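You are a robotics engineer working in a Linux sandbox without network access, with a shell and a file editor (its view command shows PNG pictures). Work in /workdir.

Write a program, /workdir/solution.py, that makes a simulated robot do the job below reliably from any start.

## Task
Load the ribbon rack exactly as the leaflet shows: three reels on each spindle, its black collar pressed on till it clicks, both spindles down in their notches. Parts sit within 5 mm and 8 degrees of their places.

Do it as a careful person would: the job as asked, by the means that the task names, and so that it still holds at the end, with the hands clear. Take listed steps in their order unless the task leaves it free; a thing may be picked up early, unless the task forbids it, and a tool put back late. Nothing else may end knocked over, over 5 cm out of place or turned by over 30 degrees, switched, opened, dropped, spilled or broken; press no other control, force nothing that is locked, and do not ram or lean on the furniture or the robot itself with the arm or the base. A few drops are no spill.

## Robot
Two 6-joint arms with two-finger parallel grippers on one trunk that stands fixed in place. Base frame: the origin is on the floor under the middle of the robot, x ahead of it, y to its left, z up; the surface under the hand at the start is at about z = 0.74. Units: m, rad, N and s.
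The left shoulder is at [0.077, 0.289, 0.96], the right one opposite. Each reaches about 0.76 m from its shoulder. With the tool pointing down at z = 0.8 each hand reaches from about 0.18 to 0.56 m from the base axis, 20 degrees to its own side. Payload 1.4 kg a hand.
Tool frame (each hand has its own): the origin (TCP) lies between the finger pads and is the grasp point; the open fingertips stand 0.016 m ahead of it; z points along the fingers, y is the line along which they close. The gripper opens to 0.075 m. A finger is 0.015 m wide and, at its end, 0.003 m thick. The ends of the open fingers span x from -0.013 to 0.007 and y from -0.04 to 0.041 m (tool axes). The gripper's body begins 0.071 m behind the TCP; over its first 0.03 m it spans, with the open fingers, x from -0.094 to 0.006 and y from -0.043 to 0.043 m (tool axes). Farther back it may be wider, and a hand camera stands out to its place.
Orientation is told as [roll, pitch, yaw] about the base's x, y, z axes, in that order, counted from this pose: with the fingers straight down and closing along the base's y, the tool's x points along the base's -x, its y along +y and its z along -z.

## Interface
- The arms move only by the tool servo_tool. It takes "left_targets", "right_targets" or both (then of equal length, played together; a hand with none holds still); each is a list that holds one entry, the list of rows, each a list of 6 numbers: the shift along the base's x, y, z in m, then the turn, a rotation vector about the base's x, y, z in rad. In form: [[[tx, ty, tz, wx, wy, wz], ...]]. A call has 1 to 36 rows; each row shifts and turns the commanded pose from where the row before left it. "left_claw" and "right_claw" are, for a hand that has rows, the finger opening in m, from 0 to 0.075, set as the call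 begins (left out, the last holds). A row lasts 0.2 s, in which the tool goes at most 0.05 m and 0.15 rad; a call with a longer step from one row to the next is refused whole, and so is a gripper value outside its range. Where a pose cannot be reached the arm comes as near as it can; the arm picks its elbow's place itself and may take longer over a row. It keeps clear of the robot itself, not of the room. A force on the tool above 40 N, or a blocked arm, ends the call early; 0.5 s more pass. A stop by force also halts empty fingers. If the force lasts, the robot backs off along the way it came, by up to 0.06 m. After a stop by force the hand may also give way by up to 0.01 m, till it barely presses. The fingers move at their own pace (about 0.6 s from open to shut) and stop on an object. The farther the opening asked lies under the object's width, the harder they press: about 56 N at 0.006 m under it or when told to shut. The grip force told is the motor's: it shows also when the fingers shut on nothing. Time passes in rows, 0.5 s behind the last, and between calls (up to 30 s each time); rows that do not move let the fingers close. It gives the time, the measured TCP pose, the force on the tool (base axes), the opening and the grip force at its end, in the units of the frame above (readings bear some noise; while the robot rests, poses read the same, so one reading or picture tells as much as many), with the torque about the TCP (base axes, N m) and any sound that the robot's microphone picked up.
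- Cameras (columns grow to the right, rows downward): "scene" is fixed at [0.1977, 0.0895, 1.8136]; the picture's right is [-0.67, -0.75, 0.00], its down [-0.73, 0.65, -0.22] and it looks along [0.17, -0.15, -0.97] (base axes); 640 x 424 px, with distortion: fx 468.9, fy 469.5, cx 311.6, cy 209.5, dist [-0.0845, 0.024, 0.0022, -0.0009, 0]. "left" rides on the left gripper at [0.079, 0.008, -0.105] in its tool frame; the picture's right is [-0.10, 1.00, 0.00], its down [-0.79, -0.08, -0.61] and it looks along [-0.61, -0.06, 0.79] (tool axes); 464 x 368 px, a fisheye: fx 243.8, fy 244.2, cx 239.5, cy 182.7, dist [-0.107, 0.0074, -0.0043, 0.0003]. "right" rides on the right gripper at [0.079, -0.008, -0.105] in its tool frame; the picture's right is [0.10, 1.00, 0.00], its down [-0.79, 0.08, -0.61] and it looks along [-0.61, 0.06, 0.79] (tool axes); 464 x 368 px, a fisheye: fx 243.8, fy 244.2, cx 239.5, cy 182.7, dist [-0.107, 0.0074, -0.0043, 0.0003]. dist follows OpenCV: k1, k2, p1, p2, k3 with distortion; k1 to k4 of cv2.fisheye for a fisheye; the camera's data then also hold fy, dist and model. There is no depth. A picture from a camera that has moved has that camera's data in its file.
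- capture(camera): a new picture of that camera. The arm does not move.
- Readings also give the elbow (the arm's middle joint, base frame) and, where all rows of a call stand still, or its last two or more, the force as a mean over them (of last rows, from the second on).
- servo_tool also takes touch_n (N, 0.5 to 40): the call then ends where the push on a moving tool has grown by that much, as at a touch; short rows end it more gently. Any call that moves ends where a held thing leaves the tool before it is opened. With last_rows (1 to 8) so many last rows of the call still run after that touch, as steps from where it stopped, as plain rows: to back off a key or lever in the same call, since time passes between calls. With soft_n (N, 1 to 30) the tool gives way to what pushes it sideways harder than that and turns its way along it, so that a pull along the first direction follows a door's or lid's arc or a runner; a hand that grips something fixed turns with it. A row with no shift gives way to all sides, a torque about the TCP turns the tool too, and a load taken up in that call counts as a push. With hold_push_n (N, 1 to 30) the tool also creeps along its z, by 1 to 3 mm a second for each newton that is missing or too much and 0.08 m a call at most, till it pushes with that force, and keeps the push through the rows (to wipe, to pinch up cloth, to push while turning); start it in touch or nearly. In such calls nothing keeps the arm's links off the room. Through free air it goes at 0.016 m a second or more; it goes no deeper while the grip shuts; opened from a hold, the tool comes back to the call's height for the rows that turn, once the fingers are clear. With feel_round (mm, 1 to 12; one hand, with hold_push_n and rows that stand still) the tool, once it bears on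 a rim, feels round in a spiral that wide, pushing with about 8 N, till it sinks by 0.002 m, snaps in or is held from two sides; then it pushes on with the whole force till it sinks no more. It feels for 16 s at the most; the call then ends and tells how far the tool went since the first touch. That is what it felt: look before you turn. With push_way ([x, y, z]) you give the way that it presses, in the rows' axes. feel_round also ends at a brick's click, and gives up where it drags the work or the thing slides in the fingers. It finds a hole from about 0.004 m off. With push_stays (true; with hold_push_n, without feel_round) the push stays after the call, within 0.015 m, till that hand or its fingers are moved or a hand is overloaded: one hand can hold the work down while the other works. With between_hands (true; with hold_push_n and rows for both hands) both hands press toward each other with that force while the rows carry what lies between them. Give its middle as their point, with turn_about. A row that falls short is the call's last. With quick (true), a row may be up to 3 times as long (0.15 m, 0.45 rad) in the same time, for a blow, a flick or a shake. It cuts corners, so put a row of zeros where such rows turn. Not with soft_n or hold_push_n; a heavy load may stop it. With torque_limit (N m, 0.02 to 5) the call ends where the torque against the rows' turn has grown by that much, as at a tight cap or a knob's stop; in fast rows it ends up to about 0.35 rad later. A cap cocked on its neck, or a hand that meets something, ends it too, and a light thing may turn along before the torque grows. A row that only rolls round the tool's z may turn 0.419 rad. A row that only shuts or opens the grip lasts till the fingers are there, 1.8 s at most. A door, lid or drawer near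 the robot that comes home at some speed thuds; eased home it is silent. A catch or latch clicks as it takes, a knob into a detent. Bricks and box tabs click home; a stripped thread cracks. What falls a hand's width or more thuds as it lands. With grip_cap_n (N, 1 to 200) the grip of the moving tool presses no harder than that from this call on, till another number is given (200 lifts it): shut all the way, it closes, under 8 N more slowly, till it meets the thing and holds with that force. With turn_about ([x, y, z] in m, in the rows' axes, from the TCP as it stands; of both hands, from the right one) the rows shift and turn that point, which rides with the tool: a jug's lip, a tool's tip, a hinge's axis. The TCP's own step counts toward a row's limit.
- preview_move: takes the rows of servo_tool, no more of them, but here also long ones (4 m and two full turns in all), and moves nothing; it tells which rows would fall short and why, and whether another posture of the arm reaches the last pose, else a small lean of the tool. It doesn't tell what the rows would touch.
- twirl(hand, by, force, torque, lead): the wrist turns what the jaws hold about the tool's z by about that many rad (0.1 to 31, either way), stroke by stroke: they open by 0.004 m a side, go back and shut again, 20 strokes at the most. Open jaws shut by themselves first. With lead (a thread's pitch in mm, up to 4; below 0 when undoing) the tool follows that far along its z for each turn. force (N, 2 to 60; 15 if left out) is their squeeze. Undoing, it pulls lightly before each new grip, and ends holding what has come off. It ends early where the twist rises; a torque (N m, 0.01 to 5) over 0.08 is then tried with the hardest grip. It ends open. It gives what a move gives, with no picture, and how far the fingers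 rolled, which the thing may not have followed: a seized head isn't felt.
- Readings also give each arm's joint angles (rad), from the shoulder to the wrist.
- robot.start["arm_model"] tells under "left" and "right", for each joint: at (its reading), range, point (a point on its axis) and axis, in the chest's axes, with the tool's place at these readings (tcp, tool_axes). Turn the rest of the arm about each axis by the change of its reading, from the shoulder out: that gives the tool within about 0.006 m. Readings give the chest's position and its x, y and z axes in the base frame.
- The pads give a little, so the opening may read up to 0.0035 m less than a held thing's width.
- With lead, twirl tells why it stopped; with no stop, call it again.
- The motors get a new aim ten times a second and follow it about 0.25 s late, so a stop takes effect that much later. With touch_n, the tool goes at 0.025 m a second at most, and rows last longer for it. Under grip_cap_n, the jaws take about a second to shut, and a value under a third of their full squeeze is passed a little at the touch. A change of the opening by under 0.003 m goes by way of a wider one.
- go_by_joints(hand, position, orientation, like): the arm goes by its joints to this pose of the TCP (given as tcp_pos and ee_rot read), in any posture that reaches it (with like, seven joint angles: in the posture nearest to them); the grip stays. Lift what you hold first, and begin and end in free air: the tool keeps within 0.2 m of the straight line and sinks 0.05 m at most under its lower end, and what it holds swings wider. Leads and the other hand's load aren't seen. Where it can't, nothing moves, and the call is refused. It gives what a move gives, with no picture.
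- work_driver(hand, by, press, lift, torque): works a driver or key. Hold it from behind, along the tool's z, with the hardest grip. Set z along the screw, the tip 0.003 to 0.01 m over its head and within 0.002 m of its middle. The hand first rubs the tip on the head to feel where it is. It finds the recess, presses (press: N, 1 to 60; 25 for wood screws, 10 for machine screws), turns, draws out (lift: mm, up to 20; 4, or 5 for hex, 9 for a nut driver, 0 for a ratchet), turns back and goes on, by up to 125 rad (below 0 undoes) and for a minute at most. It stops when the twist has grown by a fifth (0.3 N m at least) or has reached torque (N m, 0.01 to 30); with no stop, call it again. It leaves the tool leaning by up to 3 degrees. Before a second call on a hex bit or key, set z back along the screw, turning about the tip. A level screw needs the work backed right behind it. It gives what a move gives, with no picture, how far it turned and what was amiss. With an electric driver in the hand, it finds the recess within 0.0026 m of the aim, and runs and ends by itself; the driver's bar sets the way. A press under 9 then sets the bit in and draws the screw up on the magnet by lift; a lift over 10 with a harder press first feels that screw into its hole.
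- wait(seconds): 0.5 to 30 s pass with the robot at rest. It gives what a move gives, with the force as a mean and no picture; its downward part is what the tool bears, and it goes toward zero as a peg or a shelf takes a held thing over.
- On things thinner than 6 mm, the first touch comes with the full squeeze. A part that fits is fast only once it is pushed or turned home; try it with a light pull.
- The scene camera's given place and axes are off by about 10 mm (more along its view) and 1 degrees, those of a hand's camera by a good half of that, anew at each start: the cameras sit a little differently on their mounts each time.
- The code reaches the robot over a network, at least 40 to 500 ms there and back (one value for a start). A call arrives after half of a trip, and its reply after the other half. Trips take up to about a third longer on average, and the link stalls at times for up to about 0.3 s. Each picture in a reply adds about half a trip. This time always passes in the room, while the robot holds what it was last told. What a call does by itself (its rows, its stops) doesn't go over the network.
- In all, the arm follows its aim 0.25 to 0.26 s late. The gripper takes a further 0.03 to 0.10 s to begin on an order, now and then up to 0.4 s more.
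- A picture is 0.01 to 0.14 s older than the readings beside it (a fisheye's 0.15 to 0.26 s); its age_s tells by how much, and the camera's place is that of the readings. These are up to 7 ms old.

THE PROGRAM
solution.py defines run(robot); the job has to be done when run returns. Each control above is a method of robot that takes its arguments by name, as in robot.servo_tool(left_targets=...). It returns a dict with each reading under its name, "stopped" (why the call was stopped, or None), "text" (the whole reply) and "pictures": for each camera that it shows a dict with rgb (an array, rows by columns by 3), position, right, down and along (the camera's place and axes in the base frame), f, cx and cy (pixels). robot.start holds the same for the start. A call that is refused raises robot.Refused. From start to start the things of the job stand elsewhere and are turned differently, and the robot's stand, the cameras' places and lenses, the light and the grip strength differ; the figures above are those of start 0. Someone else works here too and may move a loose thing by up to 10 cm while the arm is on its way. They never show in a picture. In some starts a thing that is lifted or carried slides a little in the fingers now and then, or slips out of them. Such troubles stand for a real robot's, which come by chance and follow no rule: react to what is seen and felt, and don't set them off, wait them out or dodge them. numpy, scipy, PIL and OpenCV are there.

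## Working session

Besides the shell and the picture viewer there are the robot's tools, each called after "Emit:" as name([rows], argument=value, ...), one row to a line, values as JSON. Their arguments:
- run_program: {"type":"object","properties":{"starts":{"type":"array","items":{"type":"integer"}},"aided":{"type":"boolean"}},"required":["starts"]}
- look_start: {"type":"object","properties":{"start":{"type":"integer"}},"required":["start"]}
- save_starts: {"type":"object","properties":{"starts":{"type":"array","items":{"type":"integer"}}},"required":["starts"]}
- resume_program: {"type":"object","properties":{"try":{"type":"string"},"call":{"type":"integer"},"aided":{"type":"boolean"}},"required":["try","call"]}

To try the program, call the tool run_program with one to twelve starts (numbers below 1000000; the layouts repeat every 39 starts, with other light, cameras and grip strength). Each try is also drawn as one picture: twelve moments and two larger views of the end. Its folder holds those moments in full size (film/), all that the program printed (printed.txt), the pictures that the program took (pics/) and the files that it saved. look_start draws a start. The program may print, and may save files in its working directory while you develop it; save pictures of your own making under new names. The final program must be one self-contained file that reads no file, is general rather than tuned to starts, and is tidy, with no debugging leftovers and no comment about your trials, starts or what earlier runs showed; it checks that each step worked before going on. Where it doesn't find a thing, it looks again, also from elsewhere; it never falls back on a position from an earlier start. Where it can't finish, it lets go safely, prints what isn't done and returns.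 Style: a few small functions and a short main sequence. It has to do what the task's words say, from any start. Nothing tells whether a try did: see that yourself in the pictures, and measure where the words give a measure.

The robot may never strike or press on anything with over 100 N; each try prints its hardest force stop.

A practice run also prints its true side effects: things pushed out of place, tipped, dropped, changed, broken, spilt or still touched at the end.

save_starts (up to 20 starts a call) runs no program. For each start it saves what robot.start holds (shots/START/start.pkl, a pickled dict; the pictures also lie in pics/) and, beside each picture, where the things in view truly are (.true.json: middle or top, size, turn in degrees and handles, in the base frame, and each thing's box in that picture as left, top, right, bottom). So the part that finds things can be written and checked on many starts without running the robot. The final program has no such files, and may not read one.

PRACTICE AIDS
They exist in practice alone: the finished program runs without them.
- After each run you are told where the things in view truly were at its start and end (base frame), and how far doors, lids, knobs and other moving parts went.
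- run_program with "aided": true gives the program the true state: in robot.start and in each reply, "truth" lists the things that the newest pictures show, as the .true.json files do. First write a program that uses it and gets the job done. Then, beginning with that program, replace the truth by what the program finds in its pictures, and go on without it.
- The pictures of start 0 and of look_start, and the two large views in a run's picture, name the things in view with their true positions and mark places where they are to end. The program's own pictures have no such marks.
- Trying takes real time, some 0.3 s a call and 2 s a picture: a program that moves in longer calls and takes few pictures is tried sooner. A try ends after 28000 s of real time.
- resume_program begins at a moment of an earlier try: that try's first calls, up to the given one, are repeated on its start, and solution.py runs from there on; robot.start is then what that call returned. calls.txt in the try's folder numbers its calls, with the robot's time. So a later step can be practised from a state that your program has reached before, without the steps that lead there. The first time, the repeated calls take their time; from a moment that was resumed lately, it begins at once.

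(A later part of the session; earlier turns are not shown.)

```bash
cd /workdir && sed -n 860,1290p solution.py
```

```text
        errors = step_between(readings, cameras @ inverse(self.mount)) * weights
        effects = error_effects(self.side, joint_angles(self.side, readings)) * weights[:, None]
        effects = np.hstack(effects)
        trust = np.ones(len(readings))
        for _ in range(8):
            weighted = effects * np.repeat(trust, 6)
            self.errors = np.linalg.solve(weighted @ effects.T + np.diag(ERROR_SPREAD ** -2), weighted @ errors.ravel())
            trust[:-1] = (1 + (norm(errors - (self.errors @ effects).reshape(-1, 6))[:-1] / 4) ** 2) ** -1.5

    def interpret(self, picture):
        """The view in a picture of the hand's camera. Learns from it where the hand is."""
        if len(self.portraits) < 4 and self.sensor('opening') > WIDE_OPEN - 0.001:
            self.portraits.append(picture)
            self.mount = true_mount(self.portraits, self.mount)
        view = View(picture)
        view.pose = self.mount
        mask_gripper(view, self.sensor('opening'))
        view.pose = self.tool @ self.mount
        if self.held:
            self.held.pose = self.tool @ self.hold
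        if localise(view, self.cell.solids(fixed=False)):
            self.learn(view.pose)
        view.pose = self.tool @ self.mount
        return view

    def look(self):
        """Take a picture; a second one if the hand is far from where it was thought to be."""
        for _ in range(2):
            expected, known = self.tool[:3, 3], len(self.lessons)
            view = self.interpret(self.cell.robot.capture(camera=self.name)['pictures'][self.name])
            if norm(self.tool[:3, 3] - expected) < 0.008 + 0.012 * (known < 3):
                break
        if len(self.lessons) == known < 2:
            raise Setback(f'the {self.name} hand does not see the board')
        return view

    def gaps(self, joints, solids, opening, reach=0.02, loaded=False):
        """How far the arm, and with `loaded` its part, stays from the solids in each posture.

        Gaps wider than the reach are not told apart.
        """
        balls = gripper_balls(opening)
        if loaded:
            balls = np.vstack([balls, self.held.balls(self.hold)])
        tools, places, axes = chain(self.side, joints)
        forearm = np.linspace(places[:, 2], places[:, 3], 5, axis=1)
        wrist_motor = places[:, 4:5] + self.side * axes[:, 4:5] * [[0.045], [0.068]]
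        radii = np.r_[balls[:, 3], [0.045] * 5, [0.04] * 2]
        as_read = np.hstack([apply(tools, balls[:, :3]), forearm, wrist_motor])
        true = apply(self.true_pose(joints) @ inverse(tools), as_read)
        room = distances(as_read, BODY + [self.other_arm], distances(true, solids, radii + reach))
        return (room - radii).min(1)

    def unease(self, joints):
        """The cost of postures that are stretched out, or like one in which something went wrong."""
        return 2 * np.maximum((1.15 - joints[:, 2]) / 0.4, 0) ** 2 \
            + sum(1.2 * np.exp(-(norm(joints - mishap) / 0.35) ** 2) for mishap in self.mishaps)

    def take_up_play(self, tool, play):
        turn = joint_angles(self.side, tool)[0]
        self.swing = np.clip(self.swing, turn - play, turn + play)

    def rows_through(self, aims):
        """The rows that lead the command through these poses, as far as the joints go."""
        joints = np.clip(joint_angles(self.side, np.array(aims)), *JOINT_ENDS.T)
        poses = np.array([self.aim, *chain(self.side, joints)[0]])
        steps = step_between(poses[:-1], poses[1:])
        counts = 1 + np.maximum(norm(steps[:, :3]) / 0.049, norm(steps[:, 3:]) / 0.149).astype(int)
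        return np.repeat(steps / counts[:, None], counts, 0)

    def command(self, aims, **options):
        """Lead the commanded pose through these poses, and listen for clicks meanwhile."""
        rows = self.rows_through(aims)
        for batch in np.split(rows, range(36, len(rows), 36)):
            options[f'{self.name}_targets'] = [batch.tolist()]
            state = self.cell.state = self.cell.robot.servo_tool(**options)
            self.cell.clicks += any(word in str(state.get('heard')) for word in ('click', 'snap'))
            for row in batch:
                self.aim = moved(self.aim, row)
                self.take_up_play(self.aim, 10 * PLAY)
            self.take_up_play(self.reading, PLAY)
            if state['stopped'] or any('out of reach' in remark for remark in state):
                self.aim = self.reading
                raise Setback(f"the {self.name} arm was stopped: {state['stopped'] or 'out of reach'}")
            if any('leant' in remark for remark in state):
                raise Setback(f'the {self.name} arm has touched something')

    def claw(self, opening):
        """The option that sets the fingers, if they are not yet set so."""
        change, self.opening = opening != self.opening, opening
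        return {f'{self.name}_claw': opening} if change else {}

    def grip(self, opening, force=200):
        self.command([self.aim], grip_cap_n=force, **self.claw(opening))

    def advance(self, step, pace, pause=0):
        count = 2 + int(max(norm(step[:3]) / pace, norm(step[3:]) / 0.08) - 0.5)
        self.command(moved(self.aim, np.outer(np.minimum(np.arange(1, count + pause + 1) / count, 1), step)))

    def glide(self, tool, pause=0):
        """Go straight to a pose near by."""
        self.advance(step_between(self.aim, chain(self.side, self.solve(tool))[0]), 0.02, pause)

    def nudge(self, *shifts):
        """Lead the command, and so the tool, through these shifts, whatever it trails by."""
        way = subdivided(np.array([np.zeros(3), *shifts]), 0.008)[1:]
        self.command(pose(way @ self.cell.board[:3, :3].T) @ self.aim)

    def bear_down(self, force):
        """Push down this much harder, bending the soft joints so that the tool keeps its place."""
        bend = -force * error_effects(self.side, self.joints)[:6, 2] / JOINT_STIFFNESS
        self.advance(step_between(self.aim, chain(self.side, joint_angles(self.side, self.aim) + bend)[0]), 0.004)

    def clearest_way(self, goal, opening):
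        """Of several ways to these joint angles, the one high over the table and clear of things."""
        ends, solids = np.array([self.joints, goal]), self.cell.solids(without=[self.held]) + GROUND
        tools = self.true_pose(ends)
        inward = unit((self.shoulder - tools[:, :3, 3]) * [1, 1, 0])
        options = []
        for height, back in [(0, 0), *mesh([0.17, 0.22, 0.27], [-0.06, 0, 0.06, 0.12])]:
            raised = pose(np.maximum(height - tools[:, 2:3, 3], 0) * Z + back * inward) @ tools
            corners = np.clip(self.solve(raised), *(JOINT_RANGE + [0.05, -0.05]).T)
            way = subdivided(np.array([ends[0], *corners, ends[1]]), 0.05)
            gaps, places = self.gaps(way, solids, opening, 0.06, bool(self.held)), self.true_pose(way)[:, :3, 3]
            low = np.maximum(0.16 + (self.held.height / 2 if self.held else 0) - places[1:, 2], 0)
            risk = (np.maximum(1 - gaps / 0.03, 0) ** 3).sum() + 60 * low @ norm(np.diff(places[:, :2], axis=0))
            if gaps.min() > min(0.002, *gaps[[0, -1]] - 0.002):
                options.append((risk + 0.012 * len(way), way, gaps))
        if not options:
            raise Setback(f'the {self.name} arm has no clear way')
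        return min(options, key=lambda option: option[0])[1:]

    def travel(self, goal, opening=None):
        """Go to these joint angles, slowly where it is tight, and come to rest there."""
        self.goal, opening = goal, opening or self.opening
        way, gaps = self.clearest_way(goal, opening or self.sensor('opening'))
        poses = chain(self.side, way)[0]
        steps, pace = step_between(poses[:-1], poses[1:]), np.clip(0.7 * gaps[1:], 0.015, 0.04)
        rows = norm(steps[:, :3]) / pace, norm(steps[:, 3:]) / pace / 3, abs(np.diff(way.T[:3])).max(0) / 0.09
        clock = np.cumsum(np.r_[0, np.max(rows, 0)])
        ticks = np.r_[np.linspace(0, clock[-1] - 0.2, 2 + int(clock[-1]))[1:], [clock[-1]] * 3]
        way = np.array([np.interp(ticks, clock, joint) for joint in way.T]).T
        self.command(chain(self.side, way)[0], **self.claw(opening))
        if self.is_off:
            raise Setback(f'the {self.name} arm fell short')

# ---------------------------------------------------------------- the table as a whole

RECIPE = ('red', 'white', 'green', 'collar'), ('blue', 'yellow', 'pink', 'collar')   # front, back
OUTLOOKS = np.array([(x, side * y, 0) for side in (1, -1)
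                     for x, y in ((-0.09, 0.29), (0.13, 0.29), (0.13, 0.09), (-0.09, 0.09))])
YAWS = pose(turn=np.arange(0, 360, 7.5)[:, None] * DEG * Z)


class Cell:
    """The robot and what it knows of the table."""

    def __init__(self, robot):
        self.robot, self.state, self.clicks = robot, robot.start, 0
        pictures = robot.start['pictures']
        self.board = find_board([View(picture) for picture in pictures.values()])
        self.furniture = RACK + placed(inverse(self.board) @ pose(-0.018 * X), BODY[:1])
        self.loose = [Part(name) for names in RECIPE for name in ('spindle', *names)]
        self.spindles = []                       # those in a socket or in the rack
        self.arms, self.busy = [Arm(self, 'left'), Arm(self, 'right')], None
        views = [arm.interpret(pictures[arm.name]) for arm in self.arms]
        overview = View(pictures['scene'])
        overview.pose = inverse(self.board) @ overview.pose
        if localise(overview, []):
            views.append(overview)
        self.furniture += leaflet_solid(find_leaflet(views), 0.006)

    def solids(self, without=(), fixed=True):
        parts = [part for part in self.loose + self.spindles if part.pose is not None and part not in without]
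        return self.furniture * fixed + [solid for part in parts for solid in part.solids(part.pose)]

    def use(self, arm):
        """Make room for this arm: the other one goes to rest."""
        for other in self.arms:
            if other is not arm and abs(other.joints - other.rest).max() > 0.15:
                self.busy = other
                other.travel(other.rest)
        self.busy = arm

    def inspect(self, place):
        """Views of this place from above: one, or none if no hand gets there."""
        leans = mesh(np.array([-15, 0, 15, 30, 45]) * DEG)
        sights = pose(turn=-leans * Y) @ DOWN @ pose(-0.2 / np.cos(leans) * Z)
        tools = (pose(place) @ YAWS[::2, None] @ sights).reshape(-1, 4, 4)
        for arm in sorted(self.arms, key=lambda arm: norm(arm.shoulder - place)):
            joints = arm.solve(tools)
            clear = (leeway(joints) > 0.15) & (arm.gaps(joints, self.solids(), WIDE_OPEN, 0.04) > 0.03)
            bend = abs(joints[:, 5]) + 0.5 * abs(joints[:, 4] - np.pi / 2)
            costs = bend + 3 * tools[:, 2, 2] + 0.3 * arm.unease(joints)
            if clear.any():
                try:
                    self.use(arm)
                    arm.travel(joints[clear][costs[clear].argmin()], WIDE_OPEN)
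                    return [arm.look()]
                except Setback:
                    arm.mishaps.append(arm.goal)
        return []

    def survey(self):
        """Look the whole table over and note where the loose parts are."""
        views = [view for place in OUTLOOKS for view in self.inspect(place)]
        for part in sorted(self.loose, key=lambda part: ('reel', 'spindle', 'collar').index(part.kind)):
            part.pose = find_part(views, part, self.solids())
            if part.pose is None:
                part.guesses = list(pose(likely_places(views, part, self.solids(), 1)))

    def recognise(self, views, part):
        """The part's pose in these views: where it is expected, or else anywhere."""
        solids = self.solids(without=[part])
        for guess in part.guesses if part.load else []:
            found, share = locate(views, part, guess, solids)
            if share > 0.5:
                return found
        found = best_match(views, part, np.array(part.guesses)[:, None], solids) if part.guesses else None
        return find_part(views, part, solids) if found is None else found

    def seek(self, part):
        """Look for a part that has gone astray, from one place after another."""
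        last = [part.middle(guess) * [1, 1, 0] for guess in part.guesses[:1]]
        around = mesh([-0.13, 0.02, 0.19], np.linspace(-0.38, 0.38, 5), [0])
        around += np.random.uniform(-0.03, 0.03, 3) * [1, 1, 0]
        views = []
        for place in last + sorted(around, key=lambda place: norm(place - (last or OUTLOOKS)[0])):
            views += self.inspect(place)
            part.pose = self.recognise(views[-3:], part) if views else None
            if part.pose is not None:
                return
        raise Setback(f'the {part.name} part is nowhere to be seen')

    def confirm(self, views, part):
        """Measure the part anew in close views, and note what else has moved in them."""
        expected = part.pose
        part.pose, share = locate(views, part, expected, self.solids(without=[part]))
        if share < 0.42:
            part.guesses.insert(0, expected)
            part.pose = self.recognise(views, part)
            raise Setback(f'the {part.name} part is not where it was')
        for other in self.loose:
            if other is not part and other.pose is not None and self.has_moved(views[0], other):
                raise Setback(f'the {other.name} part has moved')

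    def has_moved(self, view, part):
        """Whether a part near by is gone from its place in the view. If so, it is to be sought."""
        solids = self.solids(without=[part])
        if norm(part.middle(part.pose) - view.eye) < 0.2 \
                and view.sees(part.balls(part.pose)[:, :3], solids).mean() > 0.6 \
                and presence([view], part, part.pose[None])[0] < 0.05 \
                and part.measure([view], solids, part.pose, 0.004, 0.05)[1] < 0.25:
            part.pose, part.guesses = None, [part.pose]
        return part.pose is None

# ---------------------------------------------------------------- planning moves

# How a kind of part is gripped: the point between the pads that meets its axis, the heights
# on that axis (best first), the hand's leans from it, the opening before and on it, the force,
# and how far it has to be lifted straight up.
Style = namedtuple('Style', 'pad heights leans opening width force rise')
STYLES = {'reel': Style((-0.001, 0, 0.015), (0.005, 0.009, 0.013), range(-40, 51, 5), WIDE_OPEN, 0.052, 45, 0),
          'collar': Style((-0.001, 0, 0.015), (0.0045, 0.007), range(-60, 61, 5), 0.05, 0.0305, 200, 0),
          'spindle': Style((-0.001, 0, 0.01), (0.07, 0.048, 0.008), range(-130, 131, 5), 0.04, 0.009, 35, 0.04),
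          'loaded': Style((-0.006, 0, 0.002), (0.064, 0.074), range(-120, 121, 5), 0.068, 0.051, 45, 0.04)}
# Where a part is to go: its pose at rest, and heights over that: where the hand lets go,
# and where the part may catch on its way down. Then the spindle that it goes on; or, for a
# spindle that serves as a hook, the part that it is to tow and the shifts along its track.
Berth = namedtuple('Berth', 'rest drop rims host towed track', defaults=(0, (), None, None, np.zeros((1, 3))))
Move = namedtuple('Move', 'cost arm part grip berth')
PIN_FLOOR, SHOULDER, TIP = 0.0015, 0.0986, 0.1285                # heights of a spindle in a socket
THREADING_LEANS = range(-10, 21, 5)              # at which the camera sees a bore well
REACH = 0.67                                     # from a shoulder, to grip what lies on the table
AWKWARD, HOPELESS = 3, 30                        # costs: worth a detour, and beyond any move


def style_of(part):
    return STYLES['loaded' if part.load else part.kind]


def socket_berth(socket):
    return Berth(pose(socket + PIN_FLOOR * Z), rims=(SOCKET_TOP - PIN_FLOOR,))


def spindle_berth(socket, spindle, part):
    """The place of the next part on a spindle that stands in the socket."""
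    seat = PIN_FLOOR + spindle.seat(len(spindle.load))
    if part.kind == 'collar':
        return Berth(pose(socket + seat * Z), 0.007, (TIP - seat,), spindle)
    return Berth(pose(socket + seat * Z), max(0.052 - seat, 0.002), (TIP - seat, SHOULDER - seat), spindle)


def notch_berth(notch):
    """The place in the rack, allowing for how far a spindle slides out of its reels when lifted."""
    return Berth(pose(notch + 0.0625 * Y, np.pi / 2 * X), rims=(0.029, 0.017))


def hook_berth(cell, part):
    """If the part is out of reach: the place of a spindle, aslant with its pin over the part's bore."""
    place = part.pose[:3, 3] * [1, 1, 0]
    inward = min((arm.shoulder - place for arm in cell.arms), key=norm)
    if norm(inward) < REACH or part.pose[2, 2] < 0.8:
        return None
    pulls = ring(36)[:, None] * np.arange(0.015, 0.16, 0.015)[:, None]
    room = np.minimum.accumulate(distances(place + pulls + 0.01 * Z, cell.furniture), 1)
    costs = norm(inward - pulls) + 4 * np.maximum(part.footing + 0.015 - room, 0) + 0.3 * norm(pulls)
    way, length = np.unravel_index(costs.argmin(), costs.shape)
    rest = pose(apply(part.pose, (part.height + 0.006) * Z), np.cross(Z, unit(inward)) * 35 * DEG)
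    return Berth(rest, towed=part, track=pulls[way, :length + 1])


def hover_height(berth):
    return max(berth.rims, default=0.01) + 0.025


def standoff(tools, distance):
    """Poses up and back from these, from which an open hand comes in."""
    return pose(distance * unit(Z - tools[..., :3, 2])) @ tools


def stance_costs(arm, part, tools, rise, host=None):
    """How awkward each of these poses of the tool is, to take or leave the part at."""
    shape, tools = tools.shape[:-2], tools.reshape(-1, 4, 4)
    costs, style = np.full(len(tools), np.inf), style_of(part)
    good = np.flatnonzero((tools[:, 2, 2] < -0.3) & (leeway(joint_angles(arm.side, arm.cell.board @ tools)) > 0))
    if len(good):
        tools = tools[good]
        joints = arm.solve(np.array([tools, standoff(tools, 0.025), standoff(tools, 0.055), pose(rise * Z) @ tools]))
        slack = leeway(joints).min(0)
        below = GROUND + (host.solids(host.pose) if host else [])
        around = arm.cell.solids(without=[part, host])
        gap = np.r_[arm.gaps(np.vstack(joints[:3]), around, style.opening),
                    arm.gaps(np.vstack(joints[::3]), around, style.width)].reshape(5, -1).min(0)
        floor = arm.gaps(joints[0], below, style.opening)
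        spare = np.min([slack / 0.1, gap / 0.004, (floor + 0.001) / 0.002], 0)
        costs[good] = np.where(spare > 0.25, 6 * (spare < 1), np.inf) + arm.unease(joints[1]) \
            + 4 * np.maximum(1 - gap / 0.02, 0) ** 2 + 2 * np.maximum(1 - slack / 0.35, 0) ** 2 \
            + 0.15 * abs(joints[0, :, 5]) + 0.5 * (1 + tools[:, 2, 2])
    return costs.reshape(shape)


def leaving_costs(arm, part, grips, berth):
    """The same for leaving the part in the berth, with these poses of the tool in its frame."""
    return np.max([stance_costs(arm, part, tool @ grips, hover_height(berth) - berth.drop, berth.host)
                   for tool in pose(berth.track[::3] + berth.drop * Z) @ berth.rest], 0)


def grip_choices(part, berth, stride=2):
    """Poses of the tool in the part's frame, in rows that differ in yaw only; and each row's cost."""
    style = style_of(part)
    choices = mesh(style.heights, np.array(THREADING_LEANS if berth.host else style.leans)[::stride] * DEG)
    grips = pose(choices[:, :1] * Z, -choices[:, 1:] * Y) @ DOWN @ pose(-np.array(style.pad))
    balls = gripper_balls(style.width + 0.008)
    clear = (distances(apply(grips, balls[:, :3]), part.solids(np.eye(4))) - balls[:, 3]).min(1) > 0.002
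    ranks, leans = (choices[:, :1] == style.heights).argmax(1), choices[:, 1]
    poor_view = np.minimum((15 if berth.host else 2) * (leans - 10 * DEG) ** 2, 1)
    poor_view += 2 * (leans > 35 * DEG) * len(berth.rims)
    costs = 0.5 * ranks + poor_view * (not part.load)
    return YAWS[::stride] @ grips[clear, None], costs[clear]


def plan(cell, part, berth, stride=2):
    """The best way for one hand to take the part to the berth; sought more finely if it is awkward."""
    best, others = Move(np.inf, None, part, None, berth), cell.solids([part, berth.host], fixed=False)
    if distances(part.balls(berth.rest)[:, :3], others).min() < 0.002:
        return best
    grips, costs = grip_choices(part, berth, stride)
    for arm in cell.arms:
        taking = stance_costs(arm, part, part.pose @ grips, style_of(part).rise)
        rows = np.flatnonzero(np.isfinite(taking).any(1))
        if len(rows):
            totals = taking[rows].min(1) + leaving_costs(arm, part, grips[rows], berth).min(1) + costs[rows]
            if berth.towed:                      # a hook has to be stood in a socket afterwards
                standing = [leaving_costs(arm, part, grips[rows], socket_berth(socket)) for socket in SOCKETS]
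                totals += np.minimum(np.min(standing, (0, 2)), 2 * AWKWARD)
            if totals.min() < best.cost:
                row = rows[totals.argmin()]
                best = Move(totals.min(), arm, part, grips[row, taking[row].argmin()], berth)
    return plan(cell, part, berth, 1) if stride > 1 and AWKWARD < best.cost else best


def as_it_is(part):
    """The part, turned as it is now, on the mat at the origin."""
    return pose(-part.middle(part.pose) * [1, 1, 0] - part.balls(part.pose)[:, 2].min() * Z) @ part.pose


def ways_to_lie(part):
    """Poses in which the part can lie on the mat at the origin."""
    if part.kind == 'spindle':
        return YAWS[::6] @ pose(-part.height / 2 * X) @ part.on_its_side()
    return [np.eye(4)] + [as_it_is(part)] * bool(angle(part.pose[:3, 2], Z) > 0.15)


def free_spots(cell, part, ways):
    """Berths to set the part aside in, the best first: free sockets, or roomy places on the mat.

    Of these, those that both hands reach come first, then some near the part.
    """
    solids, size = cell.solids(without=[part]), max(0.04, 0.4 * part.height)
    if part.kind == 'spindle':
        yield from (socket_berth(socket) for socket in SOCKETS if distances(socket + 0.06 * Z, solids) > 0.02)
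    places = mesh(np.linspace(-1, 1, 16) * (MAT[0] - 0.75 * size), np.linspace(-1, 1, 41) * (MAT[1] - size), [0])
    room = np.min([distances(places + height * Z, solids) for height in (0.008, 0.07)], 0)
    room = np.minimum(room, np.min([norm(places - socket) for socket in SOCKETS], 0) - 0.045)
    shared = np.max([norm(places - arm.shoulder) for arm in cell.arms], 0)
    penalty = np.where(room < size, np.inf, 4 * np.maximum(1.5 * size - room, 0))
    for costs in [shared] * 6 + [norm(places - 0.7 * part.pose[:3, 3])] * 3:
        if np.isfinite(penalty).any():
            place = places[(costs + penalty).argmin()]
            penalty[norm(places - place) < 0.07] = np.inf
            yield from (Berth(pose(place) @ way) for way in ways)


@contextmanager
def supposing(thing, **facts):
    """Think of a thing as being otherwise for a while."""
    true = {name: getattr(thing, name) for name in facts}
    vars(thing).update(facts)
    try:
        yield
    finally:
        vars(thing).update(true)


def detour(cell, other, cost_after, least):
    """The move that sets a part aside, if that and the cost after it stay under the least so far."""
    best = None
    for spot in free_spots(cell, other, ways_to_lie(other)):
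        first = plan(cell, other, spot)
        if first.cost + 1.5 < least:
```

```bash
cd /workdir && sed -n 1290,1720p solution.py
```

```text
        if first.cost + 1.5 < least:
            with supposing(other, pose=spot.rest):
                total = first.cost + 1.5 + cost_after()
            if total < least:
                best, least = first._replace(cost=total), total
        if best and least < AWKWARD + 1.5:
            break
    return best


def next_move(cell, part, berth):
    """The move to the berth, or a better one before it: of the part, or of what is in its way."""
    def cost():
        return min(plan(cell, part, berth).cost, HOPELESS + 20 * norm(part.pose[:3, 3] - berth.rest[:3, 3]))

    best, ends = plan(cell, part, berth), np.array([part.middle(part.pose), berth.rest[:3, 3]])
    if best.cost > AWKWARD:
        best = detour(cell, part, cost, min(best.cost, HOPELESS + 20 * norm(ends[1] - ends[0]))) or best
    for other in cell.loose:
        if best.cost > AWKWARD + 1.5 and other is not part and other.pose is not None \
                and norm(ends - other.middle(other.pose)).min() < 0.08 + 1.5 * other.height:
            with supposing(other, pose=None):
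                helps = plan(cell, part, berth).cost + 1.5 < best.cost
            best = helps and detour(cell, other, lambda: plan(cell, part, berth).cost, best.cost) or best
    if not np.isfinite(best.cost):
        part.pose, part.guesses = None, [part.pose]
        raise Setback(f'no hand gets the {part.name} part to its place')
    return best


def full_spindle(berth):
    """A spindle as it will be in the berth when it is filled."""
    spindle = Part('spindle')
    spindle.pose, spindle.load = berth.rest, [Part(name) for name in RECIPE[0]]
    return spindle


def socket_cost(cell, socket, notch):
    """How awkward it is to fill a spindle in this socket and lay it in the notch."""
    spindle, reel = full_spindle(socket_berth(socket)), Part('red')
    with supposing(cell, loose=[]):
        laying = min(plan(cell, spindle, notch_berth(notch)).cost, 3 * AWKWARD)
        spindle.load = []
        berth = spindle_berth(socket, spindle, reel)
        grips, costs = grip_choices(reel, berth)
        return laying + 4 * min((leaving_costs(arm, reel, grips, berth).min(1) + costs).min() for arm in cell.arms)


def towing_move(cell):
    """A move toward hooking a part that is out of reach, or None if there is no such part."""
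    spindles = [part for part in cell.loose if part.kind == 'spindle']
    for part in cell.loose:
        berth = part not in spindles and hook_berth(cell, part)
        if berth:
            for other in cell.loose:
                def hindrance():
                    room = distances(part.middle(part.pose) + berth.track, other.solids(other.pose)).min()
                    return HOPELESS * (room < part.footing + 0.01)

                move = other is not part and hindrance() and detour(cell, other, hindrance, HOPELESS)
                if move:
                    return move
            return next_move(cell, min(spindles, key=lambda spindle: plan(cell, spindle, berth).cost), berth)
    return None


def clearing_move(cell, socket, notch):
    """A move that sets aside a part which a full spindle in the socket or notch would hem in, or None."""
    standing, lying = full_spindle(socket_berth(socket)), full_spindle(notch_berth(notch))
    for part in cell.loose:
        def cost_later():
            with supposing(cell, spindles=cell.spindles + [standing] + [lying] * (len(cell.spindles) == 0)):
                return plan(cell, part, Berth(pose(socket + TIP * Z), host=standing)).cost

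        place = part.pose[:3, 3]
        if part.kind != 'spindle' and (norm(place - socket) < 0.12 or abs(place[1]) < 0.09):
            cost = cost_later()
            move = cost > AWKWARD and detour(cell, part, cost_later, cost)
            if move:
                return move
    return None


# ---------------------------------------------------------------- handling parts

STEERING = np.array([0.7, 0.7, 1])               # the share of an error that one nudge takes out


def is_held(arm):
    return -0.4 < arm.sensor('opening') / style_of(arm.held).width - 1 < 0.3


def check_hold(arm):
    if not is_held(arm):
        raise Setback(f'the {arm.held.name} part is not in the fingers')


def aim_at(cell, move):
    """Look at the part from close by. Gives the tool's pose for gripping it."""
    arm, part, expected = move.arm, move.part, move.part.middle(move.part.pose)
    cell.confirm([arm.look()], part)
    tool = part.pose @ move.grip
    if norm(part.middle(part.pose) - expected) > 0.007 or np.isinf(stance_costs(arm, part, tool, 0)):
        raise Setback(f'the {part.name} part lies otherwise than planned')
    return tool


def take(cell, move):
    """Grip the part and lift it clear."""
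    arm, part, style = move.arm, move.part, style_of(move.part)
    cell.clicks = arm.tries = 0
    cell.use(arm)
    arm.travel(arm.solve(standoff(part.pose @ move.grip, 0.055)), style.opening)
    arm.glide(standoff(aim_at(cell, move), 0.025), pause=2)
    goal = aim_at(cell, move)[:3, 3]
    for _ in range(4):
        if norm(goal - arm.tool[:3, 3]) > 0.0018 and max(norm(arm.lag[:2]), -arm.lag[2]) < 0.012:
            arm.nudge(goal - arm.tool[:3, 3])
    if norm(goal - arm.tool[:3, 3]) > 0.005:
        raise Setback(f'the hand does not get round the {part.name} part')
    arm.grip(0, style.force)
    arm.held, arm.hold, part.guesses = part, inverse(arm.tool) @ part.pose, [part.pose]
    arm.hold[1, 3] -= part.middle(arm.hold)[1]
    if abs(arm.sensor('opening') - style.width) > 0.004:
        let_go(arm)
        raise Setback(f'the fingers have missed the {part.name} part')
    arm.glide(pose(style.rise * Z) @ arm.tool if style.rise else standoff(arm.tool, 0.045))
    check_hold(arm)


def possible_slides(part, hold):
    """Steps by which a part may have slid and tipped between the pads; a spindle also lengthwise."""
    shifts = mesh([-0.005, 0, 0.005], [0], [-0.005, 0, 0.005])
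    if part.kind == 'spindle':
        shifts = np.vstack([shifts, np.outer([-0.03, -0.02, -0.01, 0.01, 0.02, 0.03], hold[:3, 2])])
    return [np.r_[shift, tilt * Y] for shift in shifts for tilt in (-0.4, -0.15, 0, 0.15, 0.4)]


def measure_hold(cell, arm, view):
    """See how the part sits in the fingers. Tells whether that worked."""
    def measure(hold, shift, tilt):
        with supposing(view, usable=view.with_fingers if part.footing or part.load else view.usable):
            spread = (shift, 0.0007, shift), (0.015, tilt, 0.015)
            return part.measure([view], solids, tool @ hold, *spread, tool, (6, 3, 2, 2))

    part, tool, middle = arm.held, arm.tool, pose(arm.held.middle(arm.hold))
    solids = cell.solids(without=[part])
    frame, share = measure(arm.hold, 0.0015, 0.03)
    if share < (0.6 if part.kind == 'spindle' else 0.7):
        fits = [(share, frame, share)]
        for slide in possible_slides(part, arm.hold):
            frame, share = measure(moved(middle, slide) @ inverse(middle) @ arm.hold, 0.004, 0.1)
            doubt = 0.05 + 0.3 * angle(frame[:3, 2], fits[0][1][:3, 2]) + 2 * max(norm(slide[:3]) - 0.008, 0)
            fits.append((share - doubt, frame, share))
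        _, frame, share = max(fits, key=itemgetter(0))
    if share > 0.4:
        part.pose, arm.hold = frame, inverse(tool) @ frame
    return share > 0.4


def sight(cell, arm, berth):
    """Look at the part in the hand and at its host. Gives the pose at rest to aim for."""
    part, host, view = arm.held, berth.host, arm.look()
    seen = measure_hold(cell, arm, view)
    tool = pose(berth.drop * Z) @ berth.rest @ inverse(arm.hold)
    if berth.rims and not (seen and np.isfinite(stance_costs(arm, part, tool, 0, host))):
        raise Setback(f'the {part.name} part sits askew in the fingers')
    if host:
        frame, share = host.measure([view], cell.solids(without=[host]), host.pose, 0.0007, 0.01, reaches=(4, 2))
        if share > 0.3:
            return pose((apply(frame, 0.11 * Z) - berth.rest[:3, 3]) * [1, 1, 0]) @ berth.rest
    return berth.rest


def way_to(arm, rest, height=0):
    """The shift that takes the part's foot, or if it lies its middle, to this height over its rest."""
    point = arm.held.height / 2 * Z * (1 - rest[2, 2])
    return apply(rest, point) + height * Z - apply(arm.tool @ arm.hold, point)


def sink(arm, rest, height):
    """Lower the part to this height in steps. Tells whether nothing held it up."""
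    for level in subdivided(np.array([-way_to(arm, rest)[2:], [height]]), 0.021)[1:, 0]:
        for _ in range(3):
            arm.nudge(way_to(arm, rest, level) * STEERING)
            check_hold(arm)
            if way_to(arm, rest, level)[2] > -0.004:
                break
            if arm.lag[2] < -0.009:
                return False
    return True


def pass_rim(arm, rest, rim):
    """Line the part up just over a height at which it may catch, and go on down. Tells whether it passed."""
    for _ in range(4):
        way = way_to(arm, rest, rim + 0.003) * STEERING
        if norm(way[:2]) > 0.0007:
            arm.nudge(way * [1, 1, way[2] < 0])
    way = way_to(arm, rest, rim - 0.01) * STEERING - max(arm.lag[2], 0) * Z
    arm.nudge(way * [1, 1, 0], way * [1, 1, 0.5], way)
    check_hold(arm)
    return way_to(arm, rest, rim)[2] > 0.0035


def lift(arm, height):
    """Raise the tool by about this much, whatever it bears on."""
    goal = arm.tool[2, 3] + height
    arm.nudge((height + 0.004 - min(arm.lag[2], 0)) * Z)
    arm.nudge(max(goal - arm.tool[2, 3], 0) * Z)


def lower(cell, arm, berth):
    """Bring the part down into the berth. Where it catches: lift it, look again and try a little aside."""
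    for peck in range(15):
        aside = pose(turn=2.4 * peck * Z)[:3, 0] * 0.0004 * peck ** 0.5
        rest = pose(aside) @ sight(cell, arm, berth)
        height = -way_to(arm, rest)[2]
        if peck == 0:
            arm.glide(pose((height - 0.01) * Z) @ rest @ inverse(arm.hold))
        elif angle(arm.held.pose[:3, 2], rest[:3, 2]) > 2.5 * DEG:
            arm.glide(pose(height * Z) @ rest @ inverse(arm.hold))
        rims = [rim for rim in berth.rims if rim < height]
        passed = all(sink(arm, rest, rim + 0.004) and pass_rim(arm, rest, rim) for rim in rims)
        if passed and sink(arm, rest, berth.drop) or not berth.rims:      # only the mat can stop it then
            return
        lift(arm, 0.012)
    raise Setback(f'the {arm.held.name} part does not go down')


def press_home(cell, arm, berth):
    """Bear down on the collar, harder and harder, till it clicks."""
    for force in (6, 4, 4, 4, 4):
        if not cell.clicks:
            arm.bear_down(force)
    if not cell.clicks and way_to(arm, berth.rest)[2] < -0.001:
        raise Setback('the collar does not click')
    cell.clicks = 1


def hover(arm, berth):
    """Carry the part in the hand over the berth. Gives the berth, turned as suits the arm."""
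    costs = leaving_costs(arm, arm.held, YAWS @ inverse(arm.hold), berth)
    if not np.isfinite(costs.min()):
        raise Setback(f'the {arm.held.name} part cannot be left there as it is held')
    berth = berth._replace(rest=berth.rest @ YAWS[costs.argmin()])
    arm.held.guesses.insert(0, berth.rest)
    arm.travel(arm.solve(pose(hover_height(berth) * Z) @ berth.rest @ inverse(arm.hold)))
    check_hold(arm)
    return berth


def put(cell, arm, berth):
    """Carry the part in the hand to the berth, leave it there and see how it lies."""
    arm.tries += 1
    part, berth = arm.held, hover(arm, berth)
    lower(cell, arm, berth)
    if berth.host and part.kind == 'collar':
        press_home(cell, arm, berth)
    let_go(arm)
    part.pose = berth.rest
    views = [arm.look()]
    found, share = locate(views, part, berth.rest, cell.solids(without=[part]))
    if share < 0.42 or not lies_in(part, found, berth):
        views += cell.inspect(part.middle(berth.rest) * [1, 1, 0])
    cell.confirm(views, part)


def lies_in(part, frame, berth):
    off = part.middle(inverse(berth.rest) @ frame) - part.height / 2 * Z
    return max(norm(off[:2]), abs(off[2])) < 0.005 and angle(frame[:3, 2], berth.rest[:3, 2]) < 6 * DEG


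def let_go(arm):
    """Take the load off the hand, open it and draw it back."""
    opening, arm.held = style_of(arm.held).opening, None
    arm.glide(arm.tool)
    arm.grip(opening)
    arm.glide(standoff(arm.tool, 0.055), pause=1)


def set_aside(cell, arm):
    """Put the part in the hand down where there is room, letting go as low as the hand gets.

    A socket serves only while the hold is well known and has not failed twice.
    """
    part, sure = arm.held, measure_hold(cell, arm, arm.look()) and arm.tries < 2
    for ways in (ways_to_lie(part), [as_it_is(part)]):
        spots = [spot for spot in free_spots(cell, part, ways) if sure or not spot.rims]
        for spot in (spot._replace(drop=drop) for drop in (0, 0.005, 0.012, 0.025) for spot in spots):
            if np.isfinite(leaving_costs(arm, part, YAWS @ inverse(arm.hold), spot)).any():
                return put(cell, arm, spot)
    raise Setback(f'there is no place for the {part.name} part')


def tow(cell, arm, berth):
    """Hook a part by its bore with the pin of the spindle in the hand, and draw it near."""
    berth, part = hover(arm, berth), berth.towed
    for height in (0.02, 0.008):
        view = arm.look()
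        measure_hold(cell, arm, view)
        frame, share = part.measure([view], cell.solids(without=[part]), part.pose, 0.006, 0.04)
        if share < 0.3:
            part.pose, part.guesses = None, [part.pose]
            raise Setback(f'the {part.name} part is not where it was')
        hook = pose(apply(frame, part.height * Z) - 0.003 * unit(berth.track[0]) - berth.rest[:3, 3]) @ berth.rest
        sink(arm, hook, height)
    for _ in range(3):
        arm.nudge(way_to(arm, hook, -0.005) * STEERING)
    for shift in berth.track:
        arm.nudge(way_to(arm, pose(shift) @ hook) * STEERING * [1, 1, 0])
    lift(arm, 0.04)
    part.pose = resting(part.pose[:3, 3] + berth.track[-1], part.footing)
    set_aside(cell, arm)
    cell.confirm(cell.inspect(part.pose[:3, 3]) or [view], part)


def get_clear(arm):
    """Lift the hand over all things. Where it is hemmed in, shift it for the next try."""
    rise = 0.15 - arm.held.balls(arm.tool @ arm.hold)[:, 2].min() if arm.held else 0.09 - arm.tool[2, 3]
    try:
        if rise > 0:
            lift(arm, rise)
    except Setback:
        arm.nudge(0.015 * unit((arm.easy_place - arm.tool[:3, 3]) * [1, 1, 0]))
        raise
    if arm.is_off:                               # in free air, the command is where the tool is
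        arm.aim = arm.reading


def recover(cell):
    """After a setback: lift the hand clear, and set aside what it still holds."""
    arm = cell.busy
    arm.mishaps.append(arm.goal)
    if arm.held and not is_held(arm):
        arm.held.pose, arm.held = None, None
    if arm.held and arm.held.kind == 'collar' and cell.clicks:
        let_go(arm)
    get_clear(arm)
    if arm.held:
        set_aside(cell, arm)


def is_home(cell, part, berth):
    """Whether the part lies in the berth; a collar also has to have clicked."""
    return lies_in(part, part.pose, berth) and (part.kind != 'collar' or cell.clicks > 0)


def persist(cell, parts, choose_move):
    """Make the moves that are called for till there are none, getting over setbacks on the way."""
    troubled = False
    for _ in range(14):
        try:
            if troubled:
                recover(cell)
            troubled = False
            for part in parts:
                if part.pose is None:
                    cell.seek(part)
            move = choose_move()
            if move is None:
                return
            take(cell, move)
            (tow if move.berth.towed else put)(cell, move.arm, move.berth)
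        except Exception as trouble:
            print(f'Setback: {trouble}.')
            troubled = True
    raise Setback('too many setbacks')


def bring(cell, part, berth):
    persist(cell, [*cell.loose, part], lambda: None if is_home(cell, part, berth) else next_move(cell, part, berth))


# ---------------------------------------------------------------- the job

def nearest(cell, name, socket):
    return min((part for part in cell.loose if part.name == name), key=lambda part: norm(part.pose[:3, 3] - socket))


def fill_and_lay(cell, names, notch):
    """Stand a spindle in a socket, thread its reels, press its collar on and lay it in the rack."""
    socket = min(SOCKETS, key=lambda socket: socket_cost(cell, socket, notch))
    persist(cell, cell.loose, lambda: towing_move(cell) or clearing_move(cell, socket, notch))
    spindle = nearest(cell, 'spindle', socket)
    bring(cell, spindle, socket_berth(socket))
    cell.loose.remove(spindle)
    cell.spindles.append(spindle)
    for name in names:
        part = nearest(cell, name, socket)
        bring(cell, part, spindle_berth(socket, spindle, part))
        cell.loose.remove(part)
        spindle.load.append(part)
    bring(cell, spindle, notch_berth(notch))


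def check_rack(cell):
    """Look at the loaded rack from both sides, and put back a spindle that has left its notches."""
    views = [view for side in (1, -1) for view in cell.inspect(np.array([0.02, 0.03 * side, 0]))]
    for spindle, notch in zip(cell.spindles, NOTCHES):
        spindle.guesses = [spindle.pose]
        spindle.pose = cell.recognise(views, spindle) if views else None
        bring(cell, spindle, notch_berth(notch))


def withdraw(cell):
    """Empty the hands, on the mat if they hold something, and take them away."""
    for _ in range(3):
        try:
            if cell.busy:
                recover(cell)
            return cell.use(None)
        except Exception as trouble:
            print(f'Setback: {trouble}.')


def run(robot):
    cell, undone = Cell(robot), ['the front spindle', 'the back spindle', 'the check of the rack']
    try:
        cell.survey()
        for names, notch in zip(RECIPE, NOTCHES):
            fill_and_lay(cell, names, notch)
            undone.pop(0)
        check_rack(cell)
    except Exception as trouble:
        print(f"Giving up: {trouble}. Not done: {', '.join(undone)}.")
    withdraw(cell)
```

View /workdir/runs/034_start182/film.png

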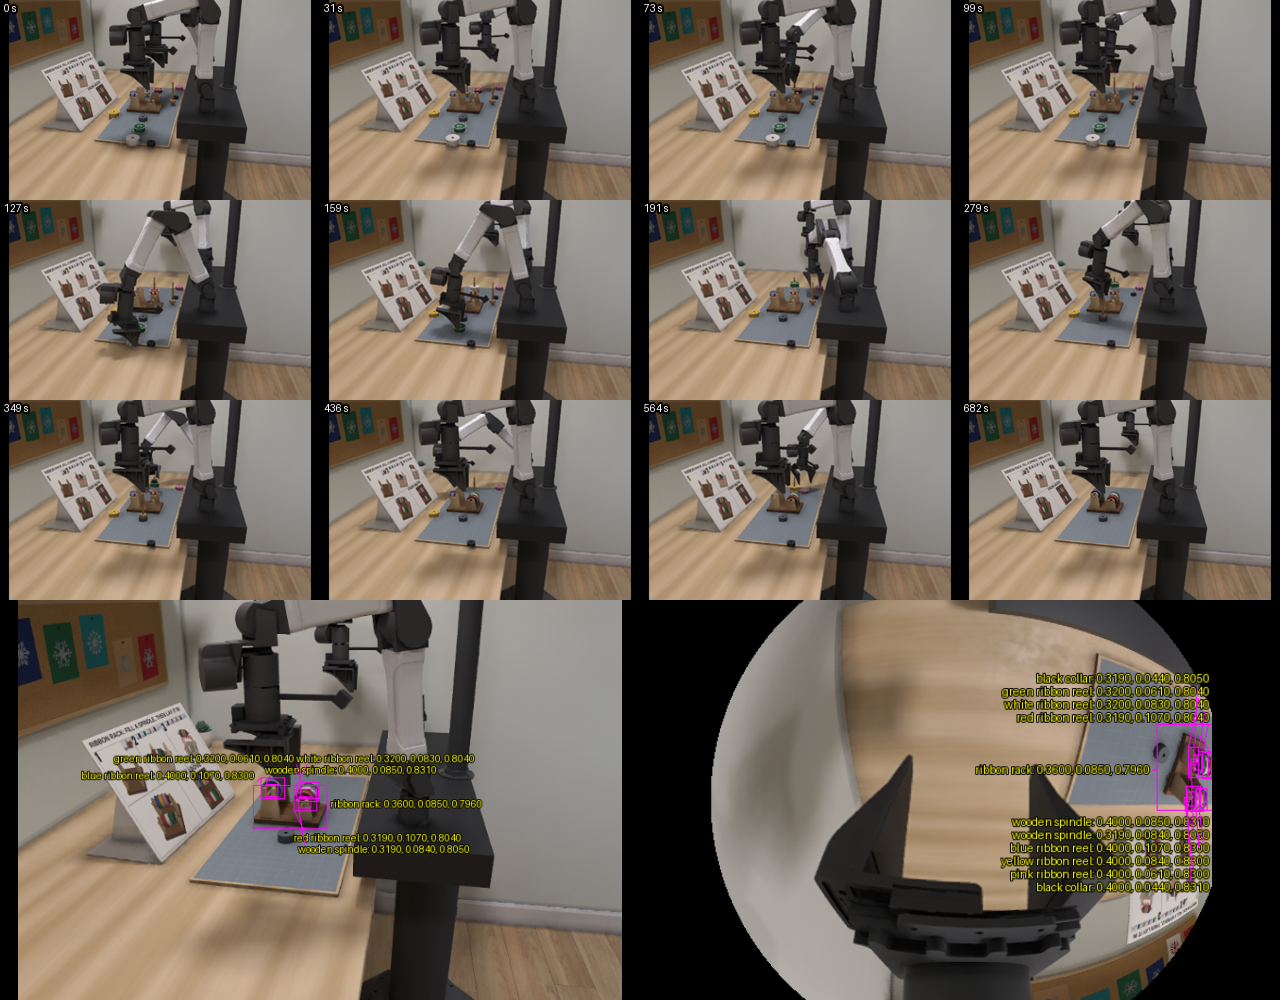

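```bash
cd /workdir && ls runs/034_start182/pics | grep png | wc -l && ls runs/034_start182/pics | grep png | tr '\n' ' ' | cut -c1-2000; echo; grep capture runs/034_start182/calls.txt | awk '{printf "%s:%s ", $1, $2}'; echo; cat dev/snap.py | head -30
```

```text
76
000_left.png 000_right.png 000_scene.png 004_left.png 007_left.png 009_left.png 012_left.png 016_right.png 018_right.png 021_right.png 023_right.png 026_right.png 028_right.png 034_right.png 045_right.png 048_right.png 050_right.png 058_right.png 072_right.png 076_left.png 078_left.png 085_left.png 100_left.png 102_left.png 105_left.png 111_left.png 124_left.png 127_left.png 129_left.png 135_right.png 141_left.png 143_left.png 149_left.png 160_left.png 163_right.png 168_right.png 172_left.png 174_left.png 180_left.png 190_left.png 194_right.png 195_right.png 197_right.png 203_right.png 217_right.png 221_left.png 223_left.png 228_left.png 235_left.png 246_left.png 250_right.png 252_right.png 257_right.png 270_right.png 273_left.png 275_left.png 280_left.png 294_left.png 298_right.png 300_right.png 305_right.png 312_right.png 315_right.png 317_right.png 322_right.png 333_right.png 337_left.png 339_left.png 344_left.png 354_left.png 358_right.png 360_right.png 366_right.png 377_right.png 381_left.png 383_left.png 

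3:11.7 5:15.3 7:19.0 9:22.4 12:30.9 14:34.4 16:38.2 18:41.5 20:59.7 22:62.1 27:70.8 36:81.1 38:86.9 40:89.3 46:98.8 58:112.9 61:122.7 63:124.8 68:135.4 81:150.7 83:157.2 85:159.5 90:169.6 102:183.1 104:190.9 106:193.1 111:210.5 116:255.5 118:258.0 123:268.0 133:278.7 136:291.5 140:298.9 143:312.1 145:314.2 151:325.8 160:336.6 163:348.7 164:349.2 166:351.7 172:365.9 185:379.5 188:393.5 190:395.8 195:406.7 201:413.3 212:424.7 215:436.5 217:438.8 222:447.6 234:461.4 237:471.5 239:473.8 244:483.3 257:498.2 260:538.0 262:540.3 267:550.3 274:558.0 276:563.8 278:566.0 283:577.8 294:590.1 297:599.7 299:601.7 304:612.6 314:624.8 317:635.9 319:638.3 325:651.7 336:663.8 339:673.8 341:676.7 
"""snap_cell(run,call): the Cell as it was at the last TAKE at or before this call"""
import sys; sys.path.insert(0,'/workdir/dev')
import lib
from lib import *
from show import rec
from t_plan import desc
np.set_printoptions(precision=2,suppress=True,linewidth=200)
def snap_cell(run,call):
    d=rec(run); k=max(c for c in d['snaps'] if c<=call); s=d['snaps'][k]
    c=Cell.__new__(Cell); c.robot=None; c.state=s['state']; c.board=s['board']; c.furniture=s['furniture']; c.clicks=s['clicks']; c.busy=None
    def mk(n,f,l):
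        p=Part(n); p.pose=f; p.load=[Part(x) for x in l]; return p
    c.loose=[mk(*p) for p in s['loose']]; c.spindles=[mk(*p) for p in s['spindles']]; c.arms=[]
    for a in s['arms']:
        arm=Arm.__new__(Arm); vars(arm).update(a); arm.cell=c; arm.held=None; arm.portraits=[]; c.arms.append(arm)
    return c
```

```bash
cd /workdir && cat > dev/sheet.py <<'EOF'
"""sheet.py RUN name... : contact sheet of pictures -> view/m.png"""
import sys, cv2, numpy as np, glob
run=glob.glob('/workdir/runs/'+sys.argv[1])[0]
ims=[]
for n in sys.argv[2:]:
    f=glob.glob(f'{run}/pics/{int(n):03d}_*.png')[0]
    im=cv2.resize(cv2.imread(f),(464,368)); cv2.putText(im,f.split('/')[-1],(4,16),0,0.55,(0,255,255),2); ims.append(im)
while len(ims)%3: ims.append(np.zeros_like(ims[0]))
cv2.imwrite('/workdir/view/m.png',np.vstack([np.hstack(ims[i:i+3]) for i in range(0,len(ims),3)]))
EOF
python3 dev/sheet.py "034_start182" 127 129 135 141 143 149 160 163 168 172 174 180
```

```text
(no output)
```

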